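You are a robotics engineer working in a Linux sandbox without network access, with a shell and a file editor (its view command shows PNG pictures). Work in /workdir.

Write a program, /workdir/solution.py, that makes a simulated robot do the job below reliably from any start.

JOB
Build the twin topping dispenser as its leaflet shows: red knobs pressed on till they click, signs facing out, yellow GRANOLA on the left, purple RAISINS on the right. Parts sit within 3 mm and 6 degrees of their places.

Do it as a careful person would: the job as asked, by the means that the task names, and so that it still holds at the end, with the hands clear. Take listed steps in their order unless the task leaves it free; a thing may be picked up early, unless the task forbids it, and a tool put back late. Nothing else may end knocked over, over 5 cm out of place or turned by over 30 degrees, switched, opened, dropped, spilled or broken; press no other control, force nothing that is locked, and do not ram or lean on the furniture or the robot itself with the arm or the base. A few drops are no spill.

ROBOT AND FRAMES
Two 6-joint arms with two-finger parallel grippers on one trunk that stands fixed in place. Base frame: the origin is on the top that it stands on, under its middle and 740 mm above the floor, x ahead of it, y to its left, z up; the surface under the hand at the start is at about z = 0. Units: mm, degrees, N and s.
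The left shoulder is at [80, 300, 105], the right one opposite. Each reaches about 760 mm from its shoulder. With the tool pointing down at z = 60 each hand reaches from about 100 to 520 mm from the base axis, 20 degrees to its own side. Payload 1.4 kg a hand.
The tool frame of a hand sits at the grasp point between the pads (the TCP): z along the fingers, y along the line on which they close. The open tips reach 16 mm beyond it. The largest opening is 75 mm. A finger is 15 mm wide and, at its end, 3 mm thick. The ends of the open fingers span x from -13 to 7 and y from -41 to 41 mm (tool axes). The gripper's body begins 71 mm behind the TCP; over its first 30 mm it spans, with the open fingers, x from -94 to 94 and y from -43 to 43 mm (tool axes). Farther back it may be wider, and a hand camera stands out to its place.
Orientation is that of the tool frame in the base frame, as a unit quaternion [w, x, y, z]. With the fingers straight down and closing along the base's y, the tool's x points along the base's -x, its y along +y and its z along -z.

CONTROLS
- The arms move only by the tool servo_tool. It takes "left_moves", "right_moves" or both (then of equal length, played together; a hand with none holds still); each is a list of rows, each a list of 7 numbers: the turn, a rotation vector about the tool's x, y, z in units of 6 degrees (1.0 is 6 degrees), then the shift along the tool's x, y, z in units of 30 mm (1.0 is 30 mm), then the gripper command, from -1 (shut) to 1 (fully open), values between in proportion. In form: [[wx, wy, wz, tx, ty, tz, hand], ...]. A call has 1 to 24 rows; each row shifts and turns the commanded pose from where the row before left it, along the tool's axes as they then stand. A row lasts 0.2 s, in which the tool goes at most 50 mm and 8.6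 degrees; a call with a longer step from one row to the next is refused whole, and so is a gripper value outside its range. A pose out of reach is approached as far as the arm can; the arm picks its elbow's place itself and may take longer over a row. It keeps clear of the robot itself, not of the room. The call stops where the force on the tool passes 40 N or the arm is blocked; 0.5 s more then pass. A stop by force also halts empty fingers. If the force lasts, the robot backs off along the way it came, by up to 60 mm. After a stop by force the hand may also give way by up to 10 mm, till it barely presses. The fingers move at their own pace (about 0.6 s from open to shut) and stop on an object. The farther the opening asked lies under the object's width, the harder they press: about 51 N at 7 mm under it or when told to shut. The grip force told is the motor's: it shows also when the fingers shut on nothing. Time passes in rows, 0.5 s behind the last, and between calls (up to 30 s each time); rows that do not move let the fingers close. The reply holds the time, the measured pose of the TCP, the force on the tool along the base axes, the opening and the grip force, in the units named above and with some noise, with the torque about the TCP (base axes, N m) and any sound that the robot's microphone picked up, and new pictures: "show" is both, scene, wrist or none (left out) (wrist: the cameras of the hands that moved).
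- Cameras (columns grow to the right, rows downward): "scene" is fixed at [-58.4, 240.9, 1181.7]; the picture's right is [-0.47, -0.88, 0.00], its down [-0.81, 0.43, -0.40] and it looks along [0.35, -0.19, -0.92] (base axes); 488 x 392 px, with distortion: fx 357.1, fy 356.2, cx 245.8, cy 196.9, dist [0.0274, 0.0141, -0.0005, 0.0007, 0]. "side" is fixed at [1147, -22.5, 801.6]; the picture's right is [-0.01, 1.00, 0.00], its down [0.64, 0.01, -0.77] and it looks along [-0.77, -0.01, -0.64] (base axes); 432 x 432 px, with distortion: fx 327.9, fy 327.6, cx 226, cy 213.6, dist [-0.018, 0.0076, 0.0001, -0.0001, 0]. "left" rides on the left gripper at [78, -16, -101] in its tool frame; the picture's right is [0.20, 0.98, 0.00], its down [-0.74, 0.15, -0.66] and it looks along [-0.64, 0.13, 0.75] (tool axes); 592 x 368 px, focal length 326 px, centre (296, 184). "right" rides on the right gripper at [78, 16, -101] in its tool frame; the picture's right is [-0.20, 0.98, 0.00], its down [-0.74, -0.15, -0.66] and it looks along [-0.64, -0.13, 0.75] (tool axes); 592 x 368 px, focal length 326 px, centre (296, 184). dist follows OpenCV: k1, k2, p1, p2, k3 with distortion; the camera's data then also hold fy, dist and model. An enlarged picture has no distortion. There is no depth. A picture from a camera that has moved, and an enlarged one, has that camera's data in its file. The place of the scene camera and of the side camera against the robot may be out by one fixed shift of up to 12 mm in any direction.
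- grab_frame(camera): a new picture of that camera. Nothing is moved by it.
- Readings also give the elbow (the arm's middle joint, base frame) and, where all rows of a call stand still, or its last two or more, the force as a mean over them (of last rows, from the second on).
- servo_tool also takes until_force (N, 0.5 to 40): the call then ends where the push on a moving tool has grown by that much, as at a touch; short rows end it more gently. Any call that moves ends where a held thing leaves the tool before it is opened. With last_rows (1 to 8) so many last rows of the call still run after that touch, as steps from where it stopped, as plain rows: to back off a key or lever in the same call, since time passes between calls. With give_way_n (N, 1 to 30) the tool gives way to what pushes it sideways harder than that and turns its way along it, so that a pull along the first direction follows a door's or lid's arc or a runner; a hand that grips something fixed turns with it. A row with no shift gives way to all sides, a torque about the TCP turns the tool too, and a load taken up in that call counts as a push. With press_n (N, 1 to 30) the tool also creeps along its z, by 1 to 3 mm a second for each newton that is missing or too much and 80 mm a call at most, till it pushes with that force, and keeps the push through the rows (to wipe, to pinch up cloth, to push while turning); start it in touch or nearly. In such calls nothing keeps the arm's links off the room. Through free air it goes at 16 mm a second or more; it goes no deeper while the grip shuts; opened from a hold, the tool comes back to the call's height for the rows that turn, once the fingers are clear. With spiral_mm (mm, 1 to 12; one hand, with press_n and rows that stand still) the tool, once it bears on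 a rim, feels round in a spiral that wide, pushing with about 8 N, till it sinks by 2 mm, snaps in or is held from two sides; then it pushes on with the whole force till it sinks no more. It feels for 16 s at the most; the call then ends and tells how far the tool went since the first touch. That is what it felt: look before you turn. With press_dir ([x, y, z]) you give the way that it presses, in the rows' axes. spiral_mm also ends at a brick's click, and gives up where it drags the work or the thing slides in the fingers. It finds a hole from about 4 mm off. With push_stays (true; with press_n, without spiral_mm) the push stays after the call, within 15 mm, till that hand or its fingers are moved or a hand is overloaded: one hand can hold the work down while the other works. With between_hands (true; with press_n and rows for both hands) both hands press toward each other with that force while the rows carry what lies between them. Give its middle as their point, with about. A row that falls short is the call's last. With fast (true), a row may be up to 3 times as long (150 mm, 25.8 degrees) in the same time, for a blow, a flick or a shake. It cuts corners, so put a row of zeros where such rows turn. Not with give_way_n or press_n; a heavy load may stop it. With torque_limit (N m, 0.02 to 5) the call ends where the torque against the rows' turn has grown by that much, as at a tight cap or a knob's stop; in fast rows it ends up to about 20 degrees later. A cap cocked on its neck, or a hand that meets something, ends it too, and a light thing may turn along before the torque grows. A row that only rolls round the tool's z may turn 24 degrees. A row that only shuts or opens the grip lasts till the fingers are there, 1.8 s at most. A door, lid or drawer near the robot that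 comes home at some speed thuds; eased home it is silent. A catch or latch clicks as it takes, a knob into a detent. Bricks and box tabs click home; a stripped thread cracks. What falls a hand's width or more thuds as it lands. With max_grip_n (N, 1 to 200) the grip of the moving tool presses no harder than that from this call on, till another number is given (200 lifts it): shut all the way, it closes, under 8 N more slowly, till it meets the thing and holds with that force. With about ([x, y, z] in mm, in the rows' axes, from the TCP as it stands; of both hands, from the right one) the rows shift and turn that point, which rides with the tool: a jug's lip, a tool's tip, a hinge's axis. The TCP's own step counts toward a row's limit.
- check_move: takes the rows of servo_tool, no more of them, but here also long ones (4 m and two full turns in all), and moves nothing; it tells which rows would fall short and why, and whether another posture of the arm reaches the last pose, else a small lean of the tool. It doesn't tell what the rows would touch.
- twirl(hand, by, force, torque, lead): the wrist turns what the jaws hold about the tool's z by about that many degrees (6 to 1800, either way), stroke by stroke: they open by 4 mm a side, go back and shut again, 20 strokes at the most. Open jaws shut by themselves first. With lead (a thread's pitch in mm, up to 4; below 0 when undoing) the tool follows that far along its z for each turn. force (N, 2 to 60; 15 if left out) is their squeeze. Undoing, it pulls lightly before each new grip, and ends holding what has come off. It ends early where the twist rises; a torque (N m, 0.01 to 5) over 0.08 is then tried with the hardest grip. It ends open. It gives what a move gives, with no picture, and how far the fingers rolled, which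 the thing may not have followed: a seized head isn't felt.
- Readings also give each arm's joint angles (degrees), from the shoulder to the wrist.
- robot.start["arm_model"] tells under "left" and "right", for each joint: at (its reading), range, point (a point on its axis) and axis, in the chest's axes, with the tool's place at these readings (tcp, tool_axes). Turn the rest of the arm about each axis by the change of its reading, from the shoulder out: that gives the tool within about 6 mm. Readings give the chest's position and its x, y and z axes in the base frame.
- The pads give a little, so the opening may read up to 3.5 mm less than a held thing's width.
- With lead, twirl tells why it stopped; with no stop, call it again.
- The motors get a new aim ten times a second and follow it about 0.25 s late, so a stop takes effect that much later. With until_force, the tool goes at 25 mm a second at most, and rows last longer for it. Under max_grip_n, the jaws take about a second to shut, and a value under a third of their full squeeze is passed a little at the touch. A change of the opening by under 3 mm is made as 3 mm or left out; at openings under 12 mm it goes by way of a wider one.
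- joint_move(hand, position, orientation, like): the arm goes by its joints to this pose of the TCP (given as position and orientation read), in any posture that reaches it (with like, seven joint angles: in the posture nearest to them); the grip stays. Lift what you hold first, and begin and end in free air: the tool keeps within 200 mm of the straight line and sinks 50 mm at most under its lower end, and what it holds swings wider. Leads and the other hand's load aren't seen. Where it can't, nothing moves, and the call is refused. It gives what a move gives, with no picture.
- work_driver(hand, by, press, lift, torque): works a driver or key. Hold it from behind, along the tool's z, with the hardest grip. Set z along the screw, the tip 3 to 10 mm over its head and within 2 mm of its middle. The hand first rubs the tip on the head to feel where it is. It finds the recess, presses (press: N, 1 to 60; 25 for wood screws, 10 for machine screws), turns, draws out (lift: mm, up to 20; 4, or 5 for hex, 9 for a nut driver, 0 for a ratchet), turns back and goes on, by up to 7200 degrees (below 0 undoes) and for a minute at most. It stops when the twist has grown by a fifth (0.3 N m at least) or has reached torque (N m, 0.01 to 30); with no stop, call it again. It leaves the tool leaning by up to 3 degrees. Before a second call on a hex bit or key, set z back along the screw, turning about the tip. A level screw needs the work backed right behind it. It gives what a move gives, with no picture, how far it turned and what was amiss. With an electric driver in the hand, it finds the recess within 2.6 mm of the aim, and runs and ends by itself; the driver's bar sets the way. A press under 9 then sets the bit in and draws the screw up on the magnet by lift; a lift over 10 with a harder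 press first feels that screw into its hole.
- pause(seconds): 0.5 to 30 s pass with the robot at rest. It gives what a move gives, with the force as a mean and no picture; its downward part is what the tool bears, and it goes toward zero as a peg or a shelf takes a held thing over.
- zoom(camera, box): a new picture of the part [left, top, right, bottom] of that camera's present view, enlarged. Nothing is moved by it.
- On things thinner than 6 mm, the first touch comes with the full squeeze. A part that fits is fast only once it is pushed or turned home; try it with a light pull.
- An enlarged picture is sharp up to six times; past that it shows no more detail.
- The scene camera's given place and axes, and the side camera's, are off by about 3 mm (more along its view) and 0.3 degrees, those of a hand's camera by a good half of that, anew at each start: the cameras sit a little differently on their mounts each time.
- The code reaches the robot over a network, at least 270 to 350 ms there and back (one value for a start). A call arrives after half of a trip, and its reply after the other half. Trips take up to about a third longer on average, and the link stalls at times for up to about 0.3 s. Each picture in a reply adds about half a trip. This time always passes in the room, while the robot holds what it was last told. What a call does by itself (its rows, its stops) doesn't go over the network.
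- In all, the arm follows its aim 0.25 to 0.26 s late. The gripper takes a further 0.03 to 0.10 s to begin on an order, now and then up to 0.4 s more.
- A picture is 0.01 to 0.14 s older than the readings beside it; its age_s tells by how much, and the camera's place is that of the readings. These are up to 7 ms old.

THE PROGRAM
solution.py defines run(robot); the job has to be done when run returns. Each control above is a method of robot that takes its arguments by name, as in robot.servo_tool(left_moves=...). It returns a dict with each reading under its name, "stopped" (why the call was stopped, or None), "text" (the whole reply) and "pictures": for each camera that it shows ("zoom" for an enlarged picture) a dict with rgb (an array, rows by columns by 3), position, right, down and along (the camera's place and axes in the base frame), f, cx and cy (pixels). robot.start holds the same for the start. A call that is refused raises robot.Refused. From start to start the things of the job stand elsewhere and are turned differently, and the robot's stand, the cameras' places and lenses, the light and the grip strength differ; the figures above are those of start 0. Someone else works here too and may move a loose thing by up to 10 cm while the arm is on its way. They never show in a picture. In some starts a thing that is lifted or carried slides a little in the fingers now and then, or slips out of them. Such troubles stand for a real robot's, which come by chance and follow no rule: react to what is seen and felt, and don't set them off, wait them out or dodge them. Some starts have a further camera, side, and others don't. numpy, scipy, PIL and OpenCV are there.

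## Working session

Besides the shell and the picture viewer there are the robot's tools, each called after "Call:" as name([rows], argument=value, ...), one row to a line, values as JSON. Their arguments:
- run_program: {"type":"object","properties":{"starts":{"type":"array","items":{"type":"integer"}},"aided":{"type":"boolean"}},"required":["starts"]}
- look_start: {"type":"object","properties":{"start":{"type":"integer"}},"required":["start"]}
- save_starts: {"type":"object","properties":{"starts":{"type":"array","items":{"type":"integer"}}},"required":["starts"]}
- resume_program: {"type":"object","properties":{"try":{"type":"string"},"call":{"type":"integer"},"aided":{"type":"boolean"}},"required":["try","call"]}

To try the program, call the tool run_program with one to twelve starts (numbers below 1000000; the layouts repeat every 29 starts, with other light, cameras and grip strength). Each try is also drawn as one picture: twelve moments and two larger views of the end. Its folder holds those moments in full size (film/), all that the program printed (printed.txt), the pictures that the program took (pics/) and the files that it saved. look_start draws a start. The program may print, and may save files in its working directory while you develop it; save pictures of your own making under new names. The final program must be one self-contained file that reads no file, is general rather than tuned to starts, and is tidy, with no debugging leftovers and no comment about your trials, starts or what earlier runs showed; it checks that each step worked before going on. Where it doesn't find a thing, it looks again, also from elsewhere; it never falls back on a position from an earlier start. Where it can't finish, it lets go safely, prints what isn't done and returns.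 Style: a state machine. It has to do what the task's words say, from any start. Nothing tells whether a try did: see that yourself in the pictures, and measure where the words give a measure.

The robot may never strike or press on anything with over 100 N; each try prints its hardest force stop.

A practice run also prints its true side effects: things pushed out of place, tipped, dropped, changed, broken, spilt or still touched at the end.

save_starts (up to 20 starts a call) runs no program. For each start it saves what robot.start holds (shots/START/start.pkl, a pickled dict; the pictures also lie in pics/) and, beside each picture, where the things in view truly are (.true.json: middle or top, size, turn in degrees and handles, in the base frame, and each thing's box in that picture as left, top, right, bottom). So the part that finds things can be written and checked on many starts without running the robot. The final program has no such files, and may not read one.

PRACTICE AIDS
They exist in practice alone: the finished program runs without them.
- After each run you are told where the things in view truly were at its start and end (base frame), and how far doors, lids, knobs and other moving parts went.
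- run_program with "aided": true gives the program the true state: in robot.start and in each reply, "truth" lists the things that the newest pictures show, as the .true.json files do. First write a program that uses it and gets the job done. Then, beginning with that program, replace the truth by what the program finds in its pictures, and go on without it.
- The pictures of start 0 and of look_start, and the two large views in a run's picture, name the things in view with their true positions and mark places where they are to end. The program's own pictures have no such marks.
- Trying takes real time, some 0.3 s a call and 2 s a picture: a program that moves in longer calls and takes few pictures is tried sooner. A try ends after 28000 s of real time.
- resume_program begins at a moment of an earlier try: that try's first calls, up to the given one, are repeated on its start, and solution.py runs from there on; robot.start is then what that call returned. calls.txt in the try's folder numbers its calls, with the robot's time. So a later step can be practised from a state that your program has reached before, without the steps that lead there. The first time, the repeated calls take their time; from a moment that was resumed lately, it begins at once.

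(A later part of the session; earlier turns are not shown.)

```bash
cd /workdir; cat src/i_sight.py; cat tools/ld.py
```

```text
# ---------------------------------------------------------------- finding things and keeping track of them

TABLE_LOW, TABLE_HIGH = np.array([-60.0, -840.0]), np.array([760.0, 840.0])
ON_TABLE = (0.05, 0.05, 2.5, 2.0, 2.0, 0.05)
SHIFTED = (0.05, 0.05, 7, 7, 7, 0.05)
IN_HAND = (1.2, 2.0, 1.2, 1.0, 0.5, 1.0)
SLID = (1.5, 14, 1.5, 4, 0.5, 5)
SEATED = (0.7, 0.7, 1.5, 1.0, 1.0, 1.0)
ASKEW = (4, 4, 4, 2, 2, 6)
PINNED = (0.05, 0.05, 0.05, 0.3, 0.3, 0.3)
FOUND, PRESENT, BEARING, PROOF = 0.72, 0.17, 0.23, 0.4
CONVINCING = {"stand": 0.26, "pan": 0.26, "rack": 0.3, "hopper": 0.2, "leaflet": 0.2}


class Lost(Setback):
    def __init__(self, thing):
        super().__init__(f"the {thing.kind.name} isn't where it was")
        self.thing = thing


def table_points(step):
    """Points of the table that an arm can reach."""
    points = np.mgrid[TABLE_LOW[0]:TABLE_HIGH[0]:step, TABLE_LOW[1]:TABLE_HIGH[1]:step, 0:1].reshape(3, -1).T
    return points[np.hypot(points[:, 0] - 60, np.abs(points[:, 1]) - 300) < 730]


class Search:
    """Slides a shape's edges and colour over the table as one view shows it, block by block and level by level."""

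    LEVEL, BLOCK, RIM = 15.0, 420.0, 270.0

    def __init__(self, view, cell):
        self.view, self.cell, self.layers, self.maps = view, cell, {}, {}
        self.low = TABLE_LOW - self.RIM
        self.grid = np.moveaxis(np.mgrid[tuple(slice(a, b, cell) for a, b in zip(self.low, TABLE_HIGH + 2 * self.RIM))], 0, -1)

    def layer(self, level, channel):
        """Edges of one direction, or one tint, as they would lie at the height of a level."""
        if level not in self.maps:
            pixels, depth = self.view.project(np.dstack([self.grid, np.full(self.grid.shape[:2], level * self.LEVEL)]))
            pixels = np.where(depth[..., None] > 20, pixels, -9).clip(-9, 9999).round().astype(np.int16)
            blocked = cv2.remap(self.view.sight, pixels, None, cv2.INTER_NEAREST) < depth
            self.maps[level] = np.where(blocked[..., None], np.int16(-9), pixels)
        if (level, channel) not in self.layers:
            if isinstance(channel, str):
                colours = cv2.remap(cv2.blur(self.view.rgb, (3, 3)), self.maps[level], None, cv2.INTER_NEAREST)
                layer = 100 * self.view.likeness(colours, channel) * (self.maps[level][..., 0] >= 0)
            else:
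                image = self.view.edge_maps(3 if self.cell < 4 else 5)[channel]
                layer = cv2.remap(image.view(np.uint8), self.maps[level], None, cv2.INTER_NEAREST).view(np.int8)
            self.layers[level, channel] = layer.astype(np.int8)
        return self.layers[level, channel]

    def tally(self, points, channels, count):
        """The mean over the points of their layers, for each shift of them within a block."""
        eye = self.view.camera.pose[:3, 3]
        levels = np.round(points[:, 2] / self.LEVEL).astype(int)
        slid = eye + (points - eye) * ((eye[2] - levels * self.LEVEL) / (eye[2] - points[:, 2]))[:, None]
        cells = np.round((slid[:, :2] - self.low) / self.cell).astype(int) - count // 2
        total = np.zeros((count, count), np.int16)
        for (i, j), level, channel in zip(cells.clip(0, np.array(self.grid.shape[:2]) - count).tolist(), levels.tolist(), channels):
            total += self.layer(level, channel)[i:i + count, j:j + count]
        return total / np.float32(100 * len(points))

    def candidates(self, kind, rests):
        """Likely poses, the best first. The leaflet is taken to face the robot."""
        shape, view, found, large = kind.shape, self.view, [], kind.name == "leaflet"
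        size = min(self.BLOCK, 0.4 * view.camera.pose[2, 3])
        count = int(size / self.cell) + 2
        middles = np.unique((table_points(40)[view.shows(table_points(40)), :2] - TABLE_LOW) // size, axis=0)
        for (x, y), rest in itertools.product(TABLE_LOW + (middles + 0.5) * size, rests):
            period = kind.period(rest)
            yaws = np.linspace(0, period, int(np.radians(period) * shape.radius / (2.0 * self.cell)) + 1, endpoint=False)
            best, best_yaw = np.full((count, count), -1, np.float32), np.zeros((count, count))
            for yaw in yaws if period > 20 else [0]:
                node = Node(flat(x, y, yaw) @ rest, shape=shape)
                if large and node.pose[0, 1] < 0.5:
                    continue
                index = facing_edges(view, node, shape.radius * view.f / (9 * norm(view.camera.pose[:3, 3] - (x, y, 0))))
                eye = apply(inv(node.pose), view.camera.pose[:3, 3])
                index = index[~shape.hides(eye, shape.points[index] + 0.3 * shape.out[index])]
                if len(index) < 8:
                    continue
                points, _, normal, _ = edge_geometry(view, node, index[np.argsort(shape.rank[index])[:90]])
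                inside, around = (self.tally(p, [shape.tint] * len(p), count)
                                  for p in (apply(node.pose, shape.inner[:40 if large else 14]), view.surroundings(node)))
                variety = min(0.4 + 4 * np.linalg.eigvalsh(normal.T @ normal / len(normal))[0], 1)
                score = variety * self.tally(points, direction_bins(normal).tolist(), count) + 0.35 * (inside - around)
                best_yaw[score > best] = yaw
                best = np.maximum(best, score)
            peaks = (best == ndimage.maximum_filter(best, int(shape.radius / self.cell / 2) + 3)) & (best > 0.15)
            found += [(best[i, j], flat(x + (i - count // 2) * self.cell, y + (j - count // 2) * self.cell, best_yaw[i, j]) @ rest)
                      for i, j in np.argwhere(peaks)]
        return sorted(found, key=lambda pair: -pair[0])


class Sight:
    """Fits the things on the bench to what the cameras show."""

    def __init__(self, bench):
        self.bench, self.rig, self.belief = bench, bench.rig, bench.rig.belief
        self.views, self.overview, self.phantoms = [], None, []

    def hiders(self, but=None):
        return [t for t in self.bench.things if t is not but] + [f for arm in self.rig.arms.values() for f in arm.fingers]

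    def middles(self):
        return np.array([t.middle for t in self.bench.things])

    def missing(self):
        return [name for name, count in STOCK.items() if len(self.bench.all(name)) < count]

    def trial(self, views, kind, pose, spread, about, but=None):
        """Fit a thing of that kind near a pose, with the cameras as they are."""
        belief, node = Belief(), Node(pose, shape=kind.shape)
        belief.doubt(node, spread, about=about)
        fit = Fit(belief, views, [node], self.hiders(but))
        fit.align(views[0], [node])
        return node, fit.refine()

    def find(self, view):
        """Add what the view shows of the missing things. Those that were there before may have fallen over."""
        searches = {}
        for name in self.missing():
            kind = self.bench.kinds[name]
            if name == "rack":
                signs = [t for t in self.bench.things if t.kind.name in SIGNS and t.parent is None]
                poses = [(0.5, sign.pose @ shift(0, y, -4)) for sign in signs for y in (-26, 26)]
            else:
                cell = 6.0 if kind.shape.radius > 120 else 3.0
                fallen = kind.rests[1:] * any(t.kind is kind and t.handled for t in self.bench.lost)
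                poses = searches.setdefault(cell, Search(view, cell)).candidates(kind, [kind.delivered, *fallen])
            rated = [self.rate(view, kind, *pair) for pair in [p for p in poses[:80] if self.plausible(view, kind, p[1])][:8]]
            for worth, pose in sorted(rated, key=lambda pair: -pair[0]):
                if worth * self.disfavour(pose) > FOUND * kind.clarity ** 0.5 and name in self.missing() and self.plausible(view, kind, pose):
                    self.add(kind, pose)

    def disfavour(self, pose):
        """Less is expected of a spot for each find there that came to nothing."""
        return 0.8 ** sum(norm(pose[:2, 3] - spot) < 30 for spot in self.phantoms)

    def convinces(self, thing):
        least = CONVINCING.get(thing.kind.name, 0.42) * self.disfavour(thing.pose)
        return self.rate(self.views[0], thing.kind, 0, thing.pose, thing)[0] > least

    def reconsider(self, view, thing):
        """A thing that fell may lie on another side than it seemed from afar."""
        kind = thing.kind
        near = [pose for _, pose in Search(view, 3.0).candidates(kind, kind.rests) if norm(apply(pose, kind.shape.middle) - thing.middle) < 35]
        rated = [self.rate(view, kind, 0, pose, thing) for pose in (thing.pose, *near[:10])]
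        thing.lie_at(max(rated, key=lambda pair: pair[0] * (1.15 if pair[1][2, 2] > 0.9 else 1))[1])
        thing.fell = False
        self.unsettle(thing)

    def add(self, kind, pose):
        """Put a thing on the bench; a lost one of its kind comes back with all that rides on it."""
        lost = [t for t in self.bench.lost if t.kind is kind]
        thing = max(lost, key=lambda t: t.handled) if lost else Thing(kind, pose)
        if lost:
            self.bench.lost.remove(thing)
            thing.fell = thing.handled
            if kind.name in ("stand", *SIGNS):
                pose = min(pose, pose @ HALF_TURN, key=lambda T: apart(T, thing.pose)[1])
            if kind.name in SIGNS and pose[2, 2] < 0.9:
                pose = min(pose, pose @ hinged(kind.shape.middle, Y, 180), key=lambda T: apart(T, thing.pose)[0])
        thing.lie_at(pose)
        thing.proven = False
        self.bench.things.append(thing)
        self.unsettle(thing)

    def forget(self, thing):
        if thing in self.bench.things:
            self.bench.things.remove(thing)
            self.bench.lost.append(thing)
            if not thing.proven and not any(t.parent is thing for t in self.bench.things):
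                self.phantoms.append(thing.pose[:2, 3])
        thing.station = None

    def rate(self, view, kind, score, pose, but=None):
        """How well a thing of that kind can be made to fit near a pose, in edges and colour, and the pose that does."""
        rated, spread = [], max(3, kind.shape.radius / 25)
        for look in kind.looks:
            node, fit = self.trial([view], kind, pose @ look, (0.05, 0.05, 3, spread, spread, 0.05), shift(pose[:3, 3]), but)
            support = fit.support[node] * min(fit.seen[node] / max(20, 0.4 * kind.shape.radius), 1)
            tint = ramp(view.tint_of(node, self.hiders(but)), 0.1, 0.6 if kind.shape.tint in (*HUES, "paper") else 0.3)
            rated.append(((score + support) * (0.3 + 0.7 * tint), node.pose))
        return max(rated, key=lambda pair: pair[0])

    def plausible(self, view, kind, pose):
        """A part is within reach and has table around it, and nothing lies within another thing."""
        if kind.holds and np.hypot(pose[0, 3] - 60, abs(pose[1, 3]) - 300) > 700:
            return False
        if kind.holds and view.share(view.surroundings(Node(pose, shape=kind.shape)), "grey", []) < 0.35:
            return False
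        balls, middle = carry(pose, skin_balls(kind.shape)), apply(pose, kind.shape.middle)
        others = [t for t in self.bench.things if not {kind.name, t.kind.name} <= {"rack", *SIGNS} and t.parent not in self.bench.lost]
        inside = [np.all(np.abs(apply(inv(t.pose), middle) - t.shape.middle) < (t.shape.upper - t.shape.lower) / 2)
                  for t in others if t.kind.name not in ("stand", "pan")]
        return not any(inside) and thing_gaps(balls, others).min() > -0.5 and ball_gaps(balls, self.rig.blockers(None)).min() > -25

    def fit(self, views):
        fit = Fit(self.belief, views, self.bench.things, self.hiders())
        for view in views:
            fit.align(view, self.bench.things)
        return fit.refine((10, 5, 3))

    def audit(self, views, thing):
        """Add the views' evidence for each way round that a loose thing might be to what earlier ones gave,
        and turn it if another way leads."""
        looks = thing.looks
        if len(looks) == 1 or thing.station is not None or any(t.parent is thing for t in self.bench.things):
            return
        spread = PINNED if thing.kind.holds else ON_TABLE
        trials = [self.trial(views, thing.kind, thing.pose @ look, spread, shift(thing.middle), thing) for look in looks]
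        votes = thing.votes + np.array([fit.evidence(node) for node, fit in trials])
        best = votes.argmax() if votes.max() > votes[0] + 6 else 0
        thing.votes, thing.looks = np.roll(votes, -best), list(inv(looks[best]) @ np.roll(looks, -best, 0))
        if best:
            thing.pose, thing.tumbled = trials[best][0].pose, thing.tumbled or looks[best][2, 2] < 0
            self.unsettle(thing)

    def lettering(self, camera, sign):
        """Which face of a sign a camera has before it (-1 front, 1 back), and how many times streakier than its plain
        top its middle is. That is None if the face doesn't show well."""
        line = unit(apply(inv(sign.pose), self.rig.cameras[camera].pose[:3, 3]) - sign.shape.middle)
        face = np.sign(line[1])
        points = apply(sign.pose, np.array([(x, 2.2 * face, z) for z in range(14, 32) for x in np.arange(-18, 18, 0.25)]))
        view = self.rig.view(camera, apply(sign.pose, 1.5 * sign.shape.hull - 0.5 * sign.shape.middle))
        if view is None or abs(line[1]) < 0.4 or view.shows(points).mean() < 0.9 \
                or obscured(view.camera.pose[:3, 3], points[::6], self.hiders(sign)).mean() > 0.1:
            return face, None
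        pixels = np.float32(view.project(points)[0]).reshape(18, -1, 2)
        rows = cv2.remap(view.levels(), pixels, None, cv2.INTER_LINEAR, borderMode=cv2.BORDER_REPLICATE).mean(2)
        streaks = (ndimage.gaussian_filter1d(rows, 1.5) - ndimage.gaussian_filter1d(rows, 7)).std(1)
        return face, np.sort(streaks[:8])[-3] / (np.median(streaks[11:]) + 0.5)

    def doubts(self, thing):
        """The frame in which a thing may have moved, by how much it usually has, and by how much at worst."""
        if thing.parent is None:
            return shift(thing.pose[:3, 3]), ON_TABLE, SHIFTED
        if thing.carried:
            return thing.parent.pose @ shift(PAD), IN_HAND, SLID
        return shift(thing.middle), SEATED, ASKEW

    def unsettle(self, thing):
        about, usual, _ = self.doubts(thing)
        self.belief.doubt(thing, usual, about=about)

    def follow_stand(self, fit):
        """A push may have slid the stand. Gives the fit, or a new one with the stand where it is found nearby."""
        for stand in self.bench.all("stand"):
            if fit.lacks(stand, 60, 0.33):
                fit.undo()
                trials = [self.trial(fit.views[k:] + fit.views[:k], stand.kind, stand.pose, SHIFTED, shift(stand.pose[:3, 3]), stand)
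                          for k in range(len(fit.views))]
                node, trial = max(trials, key=lambda pair: pair[1].support[pair[0]])
                if trial.support[node] > fit.support[stand] + 0.12:
                    stand.pose = node.pose
                    self.unsettle(stand)
                return self.fit(fit.views)
        return fit

    def study(self, views, suspect=None):
        """Fit all things to the views. Gives the fit and, if the suspect rather seems to have been shifted, the
        change that this takes."""
        fit, change = self.follow_stand(self.fit(views)), None
        if suspect is not None:
            about, _, worst = self.doubts(suspect)
            floor, best = -np.inf, 1.1 * fit.evidence(suspect) + 1.5
            guesses = [suspect.pose @ misfit for misfit in suspect.kind.misfits[:None if isinstance(suspect.parent, Thing) else 1]]
            if suspect.station is not None:
                seat = suspect.kind.twin(self.bench.seat(suspect.kind, suspect.station), suspect.pose)
                floor, guesses = seat[2, 3] - 2, guesses + [seat]
            for guess in guesses:
                node, trial = self.trial(views, suspect.kind, guess, worst, about, suspect)
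                if trial.evidence(node) > best and node.pose[2, 3] > floor:
                    way, angle = apart(node.pose, suspect.pose)
                    best, change = trial.evidence(node), inv(suspect.pose) @ node.pose if way > 1.5 or angle > 2 else None
        return fit, change

    def look(self, thing, arm, afar=False):
        """Look at a thing with an arm's camera and, if wanted or needed, with the others that see it."""
        for each in self.bench.things:
            about, usual, _ = self.doubts(each)
            self.belief.doubt(each, np.multiply(usual, 0.2 if usual is IN_HAND else 0.04), 1.0, about)
        views = self.views = [self.rig.view(arm.name)]
        if not afar:
            fit, change = self.study(views, thing)
            if change is None and fit.evidence(thing) > 7:
                return self.conclude(fit, thing)
            fit.undo()
        points = apply(thing.pose, thing.shape.skin)
        frame = np.vstack([points, thing.middle + 48 * np.vstack([np.eye(3), -np.eye(3)])])
        shares = {c: self.rig.sees(c, points) for c in self.rig.cameras if c != arm.name}
        views += filter(None, [self.rig.view(c, frame) for c in sorted(shares, key=lambda c: -shares[c])[:2] if shares[c] > 0.3])
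        fit, change = self.study(views, thing)
        if change is not None:
            fit.undo()
            thing.local = thing.local @ change
            self.unsettle(thing)
            fit = self.fit(views)
        if thing.carried and len(views) > 1 and self.cross_check(views[1:], thing):
            fit = self.fit(views)
        return self.conclude(fit, thing)

    def cross_check(self, views, load):
        """One edge of a thin part is easily taken for the next, and its own hand's camera hardly tells how far off
        the work is. Shift the hand if the views from the side ask for that, and tell whether they did."""
        (here, tied), (there, free) = (self.trial(views, load.kind, load.pose, spread, shift(load.middle), load)
                                       for spread in (PINNED, np.multiply(PINNED, 10)))
        if free.evidence(there) < 1.15 * tied.evidence(here) + 3:
            return False
        hand = load.parent
        hand.pose = moved(hand.pose, apply(there.pose, load.shape.middle) - load.middle)
        self.belief.doubt(hand, WOBBLE, 1.0)
        self.unsettle(load)
        return True

    def conclude(self, fit, thing):
        """The thing and the stand have to be there. Other things that don't show where they should are to be proven anew."""
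        for each, least in ((thing, 15), *((stand, 60) for stand in self.bench.all("stand"))):
            if fit.lacks(each, least, PRESENT * each.kind.clarity):
                fit.undo()
                raise Lost(each)
        for each in fit.things:
            bears = each.station is not None and each.kind.name in BASES
            floor = BEARING if bears else PRESENT * (each.parent is None and each.kind.clarity == 1)
            each.proven &= each is thing or not fit.lacks(each, 60 + 140 * bears, floor)
        self.accept(fit)
        self.audit(fit.views, thing)
        return fit

    def accept(self, fit):
        """Take a fit to close views for good. It proves the things that it shows clearly."""
        fit.accept()
        for thing in fit.things:
            thing.proven |= fit.seen[thing] > 25 and fit.support[thing] > PROOF * thing.kind.clarity and not thing.fell

    def chart(self):
        self.bench.chart.update(self.overview, self.bench.things)
# offline: exec it; load(path) gives a job from a pickle with current sources
exec(open('/workdir/tools/lib.py').read())
_src=open('/workdir/tools/harness.py').read()
exec(_src[_src.index('def save_job'):_src.index('def run(')].replace("_T[1]=n","pass"))
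import io
class R:
    class Refused(Exception): pass
def load(path):
    class U(pickle.Unpickler): pass
    sys.modules.setdefault('solution',sys.modules['__main__'])
    return load_job(R(),path)
def log(*a): print(*a)
def load_look(run,n):
    job=load(f'/workdir/runs/{run}/look{int(n):03d}.pkl');data,suspect=job.looked
    views=[View(dict(rgb=cv2.imdecode(j,1),f=f,cx=c[0],cy=c[1]),job.rig.cameras[name],job.rig.blockers(name)) for name,j,f,c in data]
    return job,views,suspect
```

```bash
cd /workdir; cat src/d_vision.py
```

```text
# ---------------------------------------------------------------- poses and how well they are known


class Node:
    """A frame that rides on a parent. The basis spans the ways in which its pose may be wrong."""

    def __init__(self, local, parent=None, shape=None, basis=np.eye(6)):
        self.local, self.parent, self.shape, self.basis = local.copy(), parent, shape, basis

    @property
    def pose(self):
        return self.local if self.parent is None else self.parent.pose @ self.local

    @pose.setter
    def pose(self, T):
        self.local = T.copy() if self.parent is None else inv(self.parent.pose) @ T

    def chain(self):
        return [self] if self.parent is None else self.parent.chain() + [self]


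class Belief:
    """The joint covariance of all nodes whose pose is in doubt."""

    def __init__(self):
        self.slots, self.covariance = {}, np.zeros((0, 0))

    def doubt(self, node, spread, keep=0.0, about=None):
        """Keep a share of the node's doubt and add more, given in its own frame or in the frame about."""
        added = np.diag(np.square(spread))
        if about is not None:
            T = inv(node.pose) @ about
            change = np.kron(np.eye(2), T[:3, :3])
            change[3:, :3] = cross(T[:3, 3], np.radians(T[:3, :3].T)).T
            added = change @ added @ change.T
        if node not in self.slots:
            self.slots[node] = len(self.covariance) + np.arange(len(added))
            self.covariance = np.pad(self.covariance, (0, len(added)))
        own = self.slots[node]
        self.covariance[own] *= keep
        self.covariance[:, own] *= keep
        self.covariance[np.ix_(own, own)] += added


# ---------------------------------------------------------------- pictures

HUES = {"green": (118, 22), "yellow": (78, 12), "orange": (52, 13), "red": (27, 13), "purple": (-58, 25)}
SHADES = {"dark": (0.95, 0.7), "white": (0.9, 1.2), "paper": (1.15, 1.4)}
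COMPASS = turns(Z, 14)[:, :3, 0]
TABLE_CORE = np.mgrid[60:540:12, -540:540:12, 0:1].reshape(3, -1).T


def camera_pose(picture):
    return axes_pose(picture["position"], picture["right"], picture["down"], picture["along"])


def ramp(x, low, high):
    return np.clip((x - low) / (high - low), 0, 1)


class View:
    """An undistorted picture, the node of its camera, and balls (x, y, z, r) that block its sight."""

    def __init__(self, picture, camera, balls=np.zeros((0, 4))):
        self.f, self.centre = picture["f"], np.array([picture["cx"], picture["cy"]]) - 0.5
        self.rgb, self.camera, self.cache = np.ascontiguousarray(picture["rgb"]), camera, {}
        self.size = np.array(self.rgb.shape[1::-1])
        self.sight = np.full(self.rgb.shape[:2], 9999, np.uint16)
        pixels, depth = self.project(balls[:, :3])
        for k in np.argsort(-depth):
            if depth[k] > 1.5 * balls[k, 3] and np.abs(pixels[k]).max() < 1e4:
                radius = int(1.1 * self.f * balls[k, 3] / depth[k]) + 2
                cv2.circle(self.sight, tuple(pixels[k].astype(int).tolist()), radius, int(depth[k]), -1)
        u, v = self.project(TABLE_CORE[self.shows(TABLE_CORE)])[0].astype(int).T
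        self.grey = np.percentile(self.rgb[v, u] if len(u) > 50 else self.rgb[::5, ::5].reshape(-1, 3), 60, axis=0) + 1

    def project(self, points):
        c = apply(inv(self.camera.pose), points)
        return self.centre + self.f * c[..., :2] / np.maximum(c[..., 2:], 1.0), c[..., 2]

    def shows(self, points):
        """Which points lie in the picture and clear of the balls."""
        pixels, depth = self.project(points)
        inside = np.all((pixels > 3) & (pixels < self.size - 4), axis=-1) & (depth > 15)
        u, v = np.where(inside[..., None], pixels, 0).astype(int).T
        return inside & (depth < self.sight[v, u])

    def levels(self):
        """The picture in units in which equal contrasts are about equally large."""
        if "levels" not in self.cache:
            self.cache["levels"] = cv2.GaussianBlur(100 * np.log(self.rgb.astype(np.float32) + 40), (0, 0), 0.6)
        return self.cache["levels"]

    def grain(self):
        """The slope across an edge that noise alone makes."""
        if "grain" not in self.cache:
            strips = cv2.blur(self.levels(), (1, 7))[::7]
            slope = np.sqrt(((strips[:, 2:] - strips[:, :-2]) ** 2).mean(2)) / 2
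            self.cache["grain"] = max(float(np.percentile(slope, 35)), 0.1)
        return self.cache["grain"]

    def edge_maps(self, blur):
        """For eight edge directions, how clearly such an edge lies at each pixel, in hundredths."""
        if blur not in self.cache:
            a = b = 0
            for channel in cv2.split(self.levels()):
                channel = cv2.GaussianBlur(channel, (0, 0), 0.9)
                gx, gy = cv2.Sobel(channel, -1, 1, 0, scale=0.072), cv2.Sobel(channel, -1, 0, 1, scale=0.072)
                a, b = a + gx * gx - gy * gy, b + 2 * gx * gy
            strength = np.hypot(a, b) + 1e-6
            noise = max(float(np.median(strength[::4, ::4])), 0.01)
            level = 100 * strength / (strength + 14 * noise + 0.5 * cv2.blur(strength, (7, 7)))
            maps = np.zeros((8,) + level.shape, np.int8)
            for k, (c, s) in enumerate(turns(Z, 8)[:, :2, 0].tolist()):
                m = cv2.dilate(level * (np.maximum(a * c + b * s, 0) / strength) ** 2, np.ones((blur, blur), np.uint8))
                m = cv2.GaussianBlur(m, (0, 0), 0.5 * blur)
                maps[k] = m - 0.6 * cv2.blur(m, (10 * blur + 1, 10 * blur + 1))
            self.cache[blur] = maps
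        return self.cache[blur]

    def likeness(self, colours, tint):
        """How much colours look like a tint, from 0 to 1, beside the grey of the table."""
        r, g, b = np.moveaxis(colours.astype(np.float32) / self.grey.astype(np.float32), -1, 0)
        u, v = (r - g) / (r + g + b + 0.25), (0.5 * (r + g) - b) / (r + g + b + 0.25)
        chroma, bright = np.hypot(u, v), (r + g + b) / 3
        if tint in HUES:
            hue, width = HUES[tint]
            return ramp(chroma, 0.04, 0.11) * np.exp(-0.5 * (wrap(np.degrees(np.arctan2(v, u)) - hue) / width) ** 2)
        if tint == "grey":
            return ramp(chroma, 0.07, 0.035)
        if tint == "clear":
            return ramp(-u - v, 0, 0.04) * ramp(bright, 0.5, 0.75) * ramp(chroma, 0.16, 0.1)
        return ramp(chroma, 0.12, 0.06) * ramp(bright, *SHADES[tint])

    def tint_of(self, node, others):
        """How much the node's place in the picture has the node's colour."""
        return self.share(apply(node.pose, node.shape.inner), node.shape.tint, others)

    def share(self, points, tint, hiders):
        u, v = self.project(points[unhidden(self, points, hiders)])[0].round().astype(int).T
        return float(self.likeness(self.rgb[v, u], tint).sum() / max(len(u), 4))

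    def surroundings(self, node):
        """Points of the table that are seen just outside a thing's outline."""
        eye, points = self.camera.pose[:3, 3], apply(node.pose, node.shape.hull)
        shadow = eye + (points - eye) * (eye[2] / np.maximum(eye[2] - points[:, 2:], 10))
        return shadow[np.argmax(COMPASS @ shadow.T, axis=1)] + 9 * COMPASS


def unhidden(view, points, nodes):
    """Indices of the points that the view shows and that none of the nodes hides."""
    index, eye = np.flatnonzero(view.shows(points)), view.camera.pose[:3, 3]
    for node in nodes:
        if len(index):
            U = inv(node.pose)
            index = index[~node.shape.hides(apply(U, eye), apply(U, points[index]))]
    return index


def shadowed(eye, points, balls):
    """Which points have one of the balls between them and the eye."""
    rays = points - eye
    ahead = np.clip((balls[:, :3] - eye) @ rays.T / (rays ** 2).sum(1), 0, 1)
    return (np.linalg.norm(eye + ahead[..., None] * rays - balls[:, None, :3], axis=2) < balls[:, 3:]).any(0)


def obscured(eye, points, nodes):
    """Which points the nodes hide from an eye or let show only dimly."""
    found = np.zeros(len(points), bool)
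    for node in nodes:
        if shadowed(eye, points[~found], np.r_[apply(node.pose, node.shape.middle), node.shape.radius][None]).any():
            local = [apply(inv(node.pose), p) for p in (eye, points[~found])]
            found[~found] = node.shape.hides(*local) | node.shape.veils(*local)
    return found


def facing_edges(view, node, gap):
    """Indices of the node's edge points that face the view, about gap pixels apart."""
    shape = node.shape
    rays = shape.points - apply(inv(node.pose), view.camera.pose[:3, 3])
    distance = np.linalg.norm(rays, axis=1)
    index = np.flatnonzero(shape.rank < EDGE_STEP * view.f / (distance * gap))
    rays = rays[index] / distance[index, None]
    face1, face2 = (rays * shape.n1[index]).sum(1), (rays * shape.n2[index]).sum(1)
    crease = (np.minimum(face1, face2) < 0) | shape.clear[index] | shape.hollow[index]
    across = np.linalg.norm(cross(rays, shape.run[index]), axis=1)
    dense = shape.rank[index] < EDGE_STEP * view.f * across / (distance[index] * gap)
    return index[np.where(shape.smooth[index], face1 * face2 < 0, crease) & dense & (across > 0.35)]


def visible_edges(view, node, others, gap):
    index = facing_edges(view, node, gap)
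    points = apply(node.pose, node.shape.points[index] + 0.3 * node.shape.out[index])
    return index[unhidden(view, points, [node] + [o for o in others if o is not node])]


def edge_geometry(view, node, index):
    """World points, their pixels, the edges' normals in the picture and the pixels' rate per mm."""
    T, C = node.pose, view.camera.pose
    points = apply(T, node.shape.points[index])
    c = (points - C[:3, 3]) @ C[:3, :3]
    c[:, 2] = np.maximum(c[:, 2], 1.0)
    ray = c[:, :2] / c[:, 2:]
    run = node.shape.run[index] @ T[:3, :3].T @ C[:3, :3]
    tangent = unit(run[:, :2] - ray * run[:, 2:])
    normal = np.c_[-tangent[:, 1], tangent[:, 0]]
    rate = np.c_[normal, -(normal * ray).sum(1)] * (view.f / c[:, 2:])
    return points, view.centre + view.f * ray, normal, rate @ C[:3, :3].T


def direction_bins(normal):
    return np.round(np.arctan2(normal[:, 1], normal[:, 0]) * 8 / np.pi).astype(int) % 8


def edge_peaks(view, pixels, normal, reach):
    """The three clearest edges across each model edge: their offsets and how sure they are."""
    steps = np.arange(-reach - 2, reach + 3, dtype=np.float32)
    taps = np.array([-3, -1.5, 0, 1.5, 3], np.float32)
    n = normal.astype(np.float32)[:, None, None, :]
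    grid = pixels.astype(np.float32)[:, None, None, :] + n * steps[:, None, None] \
        + n[..., ::-1] * np.float32([1, -1]) * taps[:, None]
    image = cv2.remap(view.levels(), grid.reshape(len(pixels), -1, 2), None, cv2.INTER_LINEAR,
                      borderMode=cv2.BORDER_REPLICATE)
    profile = image.reshape(len(pixels), len(steps), len(taps), 3).mean(2)
    slope = np.sqrt(((profile[:, 2:] - profile[:, :-2]) ** 2).mean(2)) / 2
    before, here, after = slope[:, :-2], slope[:, 1:-1], slope[:, 2:]
    height = np.where((here > before) & (here >= after), here, 0)
    best = np.argsort(-height, axis=1)[:, :3]
    before, here, after, height = (np.take_along_axis(a, best, 1) for a in (before, here, after, height))
    offset = steps[2:-2][best] + np.clip(0.5 * (after - before) / np.maximum(2 * here - before - after, 1e-6), -1, 1)
    sure = height ** 2 / (height ** 2 + (4.5 * view.grain()) ** 2 + (0.25 * height[:, :1]) ** 2)
    return offset, sure ** 2


# ---------------------------------------------------------------- fitting shapes to pictures


class Fit:
    """Moves all doubtful nodes within their doubt till the things' edges meet those in the views."""

    def __init__(self, belief, views, things, hiders):
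        self.belief, self.views, self.things, self.hiders = belief, views, things, hiders
        chains = [n for end in things + [v.camera for v in views] for n in end.chain()]
        self.free = [n for n in dict.fromkeys(chains) if n in belief.slots]
        self.slots = np.concatenate([belief.slots[n] for n in self.free])
        ends = np.cumsum([n.basis.shape[1] for n in self.free])
        self.columns = {n: slice(end - n.basis.shape[1], end) for n, end in zip(self.free, ends)}
        self.origin = [n.local for n in self.free]
        self.covariance = belief.covariance[np.ix_(self.slots, self.slots)]
        self.prior = self.hessian = np.linalg.inv(self.covariance)
        self.error, self.rough = np.zeros(len(self.slots)), self.covariance
        self.support, self.seen, self.pairs, self.met = {}, {}, [], np.zeros(0)

    def move_to(self, error):
        self.error = error
        for node, origin in zip(self.free, self.origin):
            node.local = origin @ untwist(node.basis @ error[self.columns[node]])

    def jacobian(self, view, node, points, rate):
        motion = np.zeros((6, len(self.slots)))
        for sign, end in ((1, node), (-1, view.camera)):
            T = np.eye(4)
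            for link in end.chain():
                T = T @ link.local
                if link in self.columns:
                    spin, slide = np.radians(T[:3, :3] @ link.basis[:3]), T[:3, :3] @ link.basis[3:]
                    motion[:, self.columns[link]] += sign * np.vstack([spin, slide + cross(T[:3, 3], spin.T).T])
        return np.hstack([cross(points, rate), rate]) @ motion

    def template(self, view, pairs):
        parts = [edge_geometry(view, node, index) for node, index in pairs]
        rows = [self.jacobian(view, node, part[0], part[3]) for (node, _), part in zip(pairs, parts)]
        return np.concatenate([p[1] for p in parts]), np.concatenate([p[2] for p in parts]), np.concatenate(rows)

    def align(self, view, things):
        """Find the things roughly, by sliding their edges over the view in likely attitudes."""
        pairs = [(t, visible_edges(view, t, self.hiders, 8)) for t in things]
        total = sum(len(index) for _, index in pairs)
        if total < 12:
            return
        pairs = [(t, index[::1 + total // 130]) for t, index in pairs]
        pixels, normal, J = self.template(view, pairs)
        sliding = np.linalg.solve(normal.T @ normal + 0.01 * np.eye(2), normal.T @ J)
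        bending = J - normal @ sliding
        slide_spread = sliding @ self.rough @ sliding.T + 4 * np.eye(2)
        gain = self.rough @ sliding.T @ np.linalg.inv(slide_spread)
        root = np.linalg.cholesky(self.rough - gain @ sliding @ self.rough + 1e-9 * np.eye(len(J.T)))
        _, sizes, modes = np.linalg.svd(bending @ root / np.sqrt(len(J)), full_matrices=False)
        reach = int(min(3 * np.sqrt(np.linalg.eigvalsh(slide_spread)[-1]), 120))
        if reach < 9 and sizes[0] < 2:
            return
        counts = np.minimum((sizes[:3] / 1.6).astype(int), (4, 2, 1))
        steps = np.arange(-reach, reach + 1, 2)
        shifts = np.stack(np.meshgrid(steps, steps), -1)
        unlikely = 0.004 * (shifts @ np.linalg.inv(slide_spread) * shifts).sum(-1)
        maps = np.pad(view.edge_maps(3), ((0, 0), (reach, reach), (reach, reach)))
        start, best = self.error, (-np.inf, self.error)
        for amounts in itertools.product(*(np.arange(-c, c + 1) * 2.4 / (c + 0.5) for c in counts)):
            error = start + root @ modes[:3].T @ amounts
            self.move_to(error)
            pixels = np.concatenate([view.project(apply(t.pose, t.shape.points[index]))[0] for t, index in pairs])
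            pixels = np.clip(pixels.round().astype(int), 0, view.size - 1)
            score = np.zeros(unlikely.shape, np.int16)
            for (u, v), k in zip(pixels.tolist(), direction_bins(normal).tolist()):
                score += maps[k, v:v + 2 * reach + 1:2, u:u + 2 * reach + 1:2]
            score = score / (100 * len(pixels)) - unlikely - 0.004 * np.square(amounts).sum()
            if score.max() > best[0]:
                best = score.max(), error + gain @ shifts.reshape(-1, 2)[score.argmax()]
        self.move_to(best[1])
        self.rough = np.linalg.inv(np.linalg.inv(self.rough) + J.T @ J / len(J))

    def refine(self, reaches=(8, 4, 3)):
        """Sets, for each thing, how many of its edge points are seen and what share of them is met."""
        pairs, met = [], np.zeros(0)
        for stage, reach in enumerate(reaches):
            if stage == 0 or reaches[stage - 1] > 4:
                pairs = [(v, t, visible_edges(v, t, self.hiders, 7)) for v in self.views for t in self.things]
                pairs = [pair for pair in pairs if len(pair[2]) > 2]
            if not pairs:
                break
            parts = []
            for view, thing, index in pairs:
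                points, pixels, normal, rate = edge_geometry(view, thing, index)
                slack = np.hypot(0.45, 0.12 * np.linalg.norm(rate, axis=1))
                crowd = np.full(len(index), 1 / (2 + len(index) / 40))
                parts.append((self.jacobian(view, thing, points, rate), *edge_peaks(view, pixels, normal, reach),
                              slack, crowd))
            J, offset, sure, slack, crowd = (np.concatenate(c) for c in zip(*parts))
            step = np.zeros(len(self.error))
            for width in np.geomspace(0.5 * reach, 0.12 * reach, 6):
                spread = np.hypot(width, slack)
                like = sure * np.exp(-0.5 * ((offset - (J @ step)[:, None]) / spread[:, None]) ** 2)
                share = like / (0.12 + like.sum(1, keepdims=True))
                weight = share.sum(1) * crowd / spread ** 2
                aim = (share * offset).sum(1) / np.maximum(share.sum(1), 1e-9)
                self.hessian = self.prior + J.T @ (J * weight[:, None])
                step = np.linalg.solve(self.hessian, J.T @ (weight * aim) - self.prior @ self.error)
            self.move_to(self.error + step)
            met = (sure * np.exp(-0.5 * ((offset - (J @ step)[:, None]) / (slack[:, None] + 0.35)) ** 2)).max(1)
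        self.pairs, self.met = pairs, met
        owners = np.array([self.things.index(t) for _, t, index in pairs for _ in index], int)
        for k, thing in enumerate(self.things):
            self.seen[thing] = int((owners == k).sum())
            self.support[thing] = float(met[owners == k].sum() / max(self.seen[thing], 1)) if pairs else 0.0
        return self

    def evidence(self, thing):
        """How many more of the thing's edge points are met than would be by chance."""
        return self.seen[thing] * (self.support[thing] - 0.22)

    def lacks(self, thing, count, share):
        """Whether more than count of a thing's edge points lie in plain sight, and less than a share of them is met."""
        if self.seen[thing] <= count or self.support[thing] >= share:
            return False
        clear = [node for node in self.hiders if node.shape.panes and node is not thing]
        plain = np.concatenate([~obscured(view.camera.pose[:3, 3], apply(t.pose, t.shape.points[index]), clear) & (t is thing)
                                for view, t, index in self.pairs])
        return plain.sum() > count and self.met[plain].mean() < share

    def undo(self):
        self.move_to(np.zeros(len(self.error)))

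    def accept(self):
        """Hand what was learnt on to all other nodes in the belief."""
        belief = self.belief
        gain = belief.covariance[:, self.slots] @ self.prior
        change = gain @ self.error
        covariance = belief.covariance - gain @ (self.covariance - np.linalg.inv(self.hessian)) @ gain.T
        belief.covariance = (covariance + covariance.T) / 2
        for node, slots in belief.slots.items():
            if node not in self.columns:
                node.local = node.local @ untwist(node.basis @ change[slots])
```

```bash
cd /workdir; cat src/f_rig.py
```

```text
# ---------------------------------------------------------------- talking to the robot

TRAVEL, CREEP = 38.0, 9.0
TRIM_LIMIT = np.array([2, 2.5, 2.5, 6, 5, 5])


class Setback(Exception):
    """A step didn't work out; the text says why."""


def resample(corners, count):
    """Points at even steps of the index along a chain of corners."""
    corners = np.asarray(corners, float)
    return np.column_stack([np.interp(count, np.arange(len(corners)), column) for column in corners.T])


def paced(arm, corners, pace):
    """Joint readings, one for each row, that follow the corners at up to pace mm a row and ease in and out."""
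    index = np.linspace(0, len(corners) - 1, 24 * len(corners) - 23)
    q = resample(corners, index)
    T = arm.reading_at(q)
    way = np.linalg.norm(np.diff(T[:, :3, 3], axis=0), axis=1)
    angle = np.degrees(np.linalg.norm(np.diff(T[:, :3, :3], axis=0), axis=(1, 2))) / np.sqrt(2)
    effort = np.max([way, 5.0 * angle, 4.0 * np.abs(np.diff(q, axis=0)).max(1)], axis=0) / pace
    effort = np.cumsum(np.r_[0, effort + 1e-6])
    for count in itertools.count(1):
        steps = np.minimum(np.minimum(np.arange(count) + 1, count - np.arange(count)) / 2.5, 1)
        if steps.sum() >= effort[-1]:
            return resample(corners, np.interp(np.cumsum(steps) / steps.sum() * effort[-1], effort, index))


def split_long_steps(starts, poses):
    """Each arm's poses, with more put in where a step is longer than a row may be, and the index of each."""
    index, filled = [], {arm: [] for arm in poses}
    for k in range(len(next(iter(poses.values())))):
        steps = {arm: (p[k - 1] if k else starts[arm], p[k]) for arm, p in poses.items()}
        count = int(max(np.max(np.divide(apart(*step), (48, 8.3))) for step in steps.values())) + 1
        index += [k] * count
        for arm, step in steps.items():
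            filled[arm] += [blend(*step, (n + 1) / count) for n in range(count)]
    return filled, index


def rows_through(arm, poses, opening):
    steps = [twist(inv(a) @ b) for a, b in itertools.pairwise([arm.aim, *poses])]
    return [[*(s[:3] / 6).tolist(), *(s[3:] / 30).tolist(), 2 * float(opening) / WIDEST - 1] for s in steps]


class Rig:
    """Both arms and all cameras."""

    def __init__(self, robot):
        self.robot, self.belief = robot, Belief()
        finger = finger_shape()
        self.arms = {name: Arm(name, self.belief, robot.start, finger) for name in SIDE}
        self.cameras = {name: arm.camera for name, arm in self.arms.items()}
        self.lenses = {name: (p["f"], np.array([p["cx"], p["cy"]]), np.array(p["rgb"].shape[1::-1]))
                       for name, p in robot.start["pictures"].items()}
        self.snaps = 0
        self.fixed = [name for name in self.lenses if name not in SIDE]
        for name in self.fixed:
            self.cameras[name] = Node(camera_pose(robot.start["pictures"][name]))
            self.belief.doubt(self.cameras[name], (0.3, 0.3, 0.3, 8, 8, 9))

    def call(self, control, **arguments):
        try:
            reply = getattr(self.robot, control)(**arguments)
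        except self.robot.Refused as refusal:
            raise Setback(f"{control} was refused: {refusal}")
        self.snaps += bool(re.search(r"heard.*(snap|click)", reply["text"]))
        for name, arm in self.arms.items():
            if name + "_position" in reply:
                arm.read(reply)
        return reply

    def play(self, paths, pushing=False):
        """Send each arm through its joint readings, one a row. Under a push the command lies far from the hand, so it
        is kept when a row falls a little short."""
        count = max(len(path) for path in paths.values())
        paths = {arm: np.asarray(path)[np.minimum(np.arange(count), len(path) - 1)] for arm, path in paths.items()}
        poses, index = split_long_steps({arm: arm.aim for arm in paths}, {arm: arm.commands(q) for arm, q in paths.items()})
        for first in range(0, len(index), 24):
            part = slice(first, first + 24)
            moves = {arm.name + "_moves": rows_through(arm, poses[arm][part], arm.opening) for arm in paths}
            reply = self.call("servo_tool", **moves)
            short = "out of reach" in reply["text"]
            for arm, q in paths.items():
                arm.adrift |= short
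                arm.aim, arm.goal = poses[arm][part][-1], q[index[part][-1]]
                arm.trail = [*arm.trail, *q[index[part]]][-60:]
            if reply["stopped"] or short and not pushing:
                for arm in self.arms.values() if reply["stopped"] else paths:
                    arm.rest()
                    arm.jolted, arm.adrift = arm.jolted or arm in paths, True
                raise Setback(f"the move stopped: {reply['stopped'] or 'out of reach'}")

    def allows(self, arm, postures, opening):
        """Whether the robot would let the arm go through these postures without meeting its own body. If it bars
        the way there from early on, that tells nothing against them."""
        way = resample([arm.goal, lifted(arm.goal, VIA_POSTURES[0], 1), lifted(postures[0], VIA_POSTURES[0], 1), postures[0]],
                       np.linspace(0, 3, 25 - len(postures))[1:])
        rows = rows_through(arm, arm.reading_at(np.vstack([way, postures])), opening)
        text = self.call("check_move", **{arm.name + "_moves": rows})["text"]
        short = re.search(r"fall short: row ([\d, ]+).*body", text)
        barred = {int(row) for row in short[1].split(",")} if short else set()
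        return max(barred, default=0) <= len(way) or barred >= {*range(2 * len(way) // 3, len(way) + 1)}

    def move(self, routes, pace=TRAVEL, slack=15.0):
        """Take each arm from where it is through the corners of its route, to within slack mm."""
        self.play({arm: paced(arm, [arm.goal, *route], pace) for arm, route in routes.items()})
        for arm in routes:
            if arm.lag() > slack + 40 * arm.adrift:
                arm.jolted = arm.adrift = True
                raise Setback(f"the {arm.name} arm is held back")
            if pace == TRAVEL:
                arm.catch_up()

    def line(self, arm, T, pace=CREEP, slack=15.0):
        """Take the hand straight to a pose."""
        start = arm.frames(arm.goal)[6]
        way, angle = apart(start, T)
        q = arm.solve(np.array([blend(start, T, s) for s in np.linspace(0, 1, int(way / 10 + angle / 3) + 2)[1:]]))
        if leeway(q).min() < -1:
            raise Setback(f"the {arm.name} arm doesn't reach")
        self.move({arm: q}, pace, slack)

    def settle(self, arm, within, tries=3):
        """Trim the command till the hand is within so many mm of its goal."""
        for _ in range(tries):
            if arm.stray() < within:
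                break
            arm.trim = np.clip(arm.trim + 0.55 * (arm.goal - arm.q), -TRIM_LIMIT, TRIM_LIMIT)
            self.play({arm: [arm.goal]})

    def bear(self, push, force, sways=()):
        """Bring a push to a force and sway it, and tell whether the robot lets the command go that far."""
        arm, goals = push.arm, push.goals(force, [np.zeros(3), *sways])
        path = np.vstack([paced(arm, [arm.goal, goals[0]], CREEP), goals[1:]])
        rows = rows_through(arm, arm.trimmed(path[-24:]), arm.opening)
        if "fall short: row" in self.call("check_move", **{arm.name + "_moves": rows})["text"]:
            return False
        self.play({arm: path}, pushing=True)
        return True

    def relax(self, push):
        """Take a push back, unless the robot has done that itself at a stop."""
        arm = push.arm
        if not arm.jolted:
            with contextlib.suppress(Setback):
                self.play({arm: paced(arm, [arm.goal, push.rest], 2 * CREEP)}, pushing=True)
        arm.trail, arm.jolted = push.trail, False

    def grip(self, arm, opening):
        arm.opening = float(np.clip(opening, 0, WIDEST))
        self.play({arm: [arm.goal]})

    def blockers(self, camera):
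        """Balls of the robot that stand in a camera's way; its own fingers are modelled as shapes."""
        return np.vstack([FURNITURE] + [arm.balls(arm.q, arm.gap) for arm in self.arms.values() if arm.name != camera])

    def pixels(self, camera, points):
        f, centre, _ = self.lenses[camera]
        c = apply(inv(self.cameras[camera].pose), points)
        return centre + f * c[..., :2] / np.maximum(c[..., 2:], 1.0)

    def sees(self, camera, points):
        """The share of the points that lie in a camera's picture and clear of the robot."""
        pixels, eye = self.pixels(camera, points), self.cameras[camera].pose[:3, 3]
        inside = np.all((pixels > 0) & (pixels < self.lenses[camera][2]), axis=1)
        return float((inside & ~shadowed(eye, points, self.blockers(camera))).mean())

    def picture(self, camera, box=None):
        if box is None:
            picture = self.call("grab_frame", camera=camera)["pictures"][camera]
        else:
            picture = self.call("zoom", camera=camera, box=[int(b) for b in box])["pictures"]["zoom"]
        if camera in self.arms:
            self.arms[camera].read_picture(picture)
        return picture

    def view(self, camera, points=None):
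        """A view of all that a hand's camera sees, or one enlarged on the points; None if they are out of sight."""
        box = None
        if points is not None:
            size = self.lenses[camera][2]
            pixels = np.clip(self.pixels(camera, points), 0, size)
            if np.ptp(pixels, axis=0).min() < 6:
                return None
            span = size * np.clip(((np.ptp(pixels, axis=0) + 8) / size).max(), 1 / 6, 0.98)
            corner = np.clip((pixels.min(0) + pixels.max(0) - span) / 2, 0, size - span)
            box = (*corner, *(corner + span))
        return View(self.picture(camera, box), self.cameras[camera], self.blockers(camera))

    def panorama(self, camera, points, detail):
        """One view, with detail pixels to the mm, pieced together from enlargements that cover the points."""
        f, centre, size = self.lenses[camera]
        scale = max(detail * self.cameras[camera].pose[2, 3] / f, 1.1)
        pixels = self.pixels(camera, points)
        pixels = pixels[np.all((pixels > 0) & (pixels < size), axis=1)]
        low, high, span = pixels.min(0), pixels.max(0), size / scale
        counts = np.ceil((high - low) / (0.94 * span)).astype(int)
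        rgb = np.zeros((*(scale * (high - low)).astype(int)[::-1], 3), np.uint8)
        filled = np.zeros(rgb.shape[:2], bool)
        for tile in sorted(itertools.product(*map(range, counts)), key=lambda tile: norm(tile - (counts - 1) / 2)):
            middle = low + (np.array(tile) + 0.5) * (high - low) / counts
            if np.all(np.abs(pixels - middle) < span / 2, axis=1).any():
                corner = np.clip(middle - span / 2, 0, size - span)
                part = self.picture(camera, (*corner, *(corner + span)))
                k = scale * f / part["f"]
                offset = scale * (centre - low) - 0.5 - k * (np.array([part["cx"], part["cy"]]) - 0.5)
                piece = cv2.warpAffine(part["rgb"], np.c_[k * np.eye(2), offset], rgb.shape[1::-1], None, cv2.INTER_LINEAR)
                own = cv2.erode(np.uint8(piece.any(2)), np.ones((5, 5))) > 0
                both = own & filled
                gain = np.median((rgb[both] + 1.0) / (piece[both] + 1.0), axis=0) if both.sum() > 200 else 1.0
                rgb[own], filled = np.clip(piece[own] * gain, 0, 255), filled | own
        rgb[~filled] = np.median(rgb[filled][::9], axis=0)
        cx, cy = scale * (centre - low)
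        return View({"rgb": rgb, "f": scale * f, "cx": cx, "cy": cy}, self.cameras[camera], self.blockers(camera))
```

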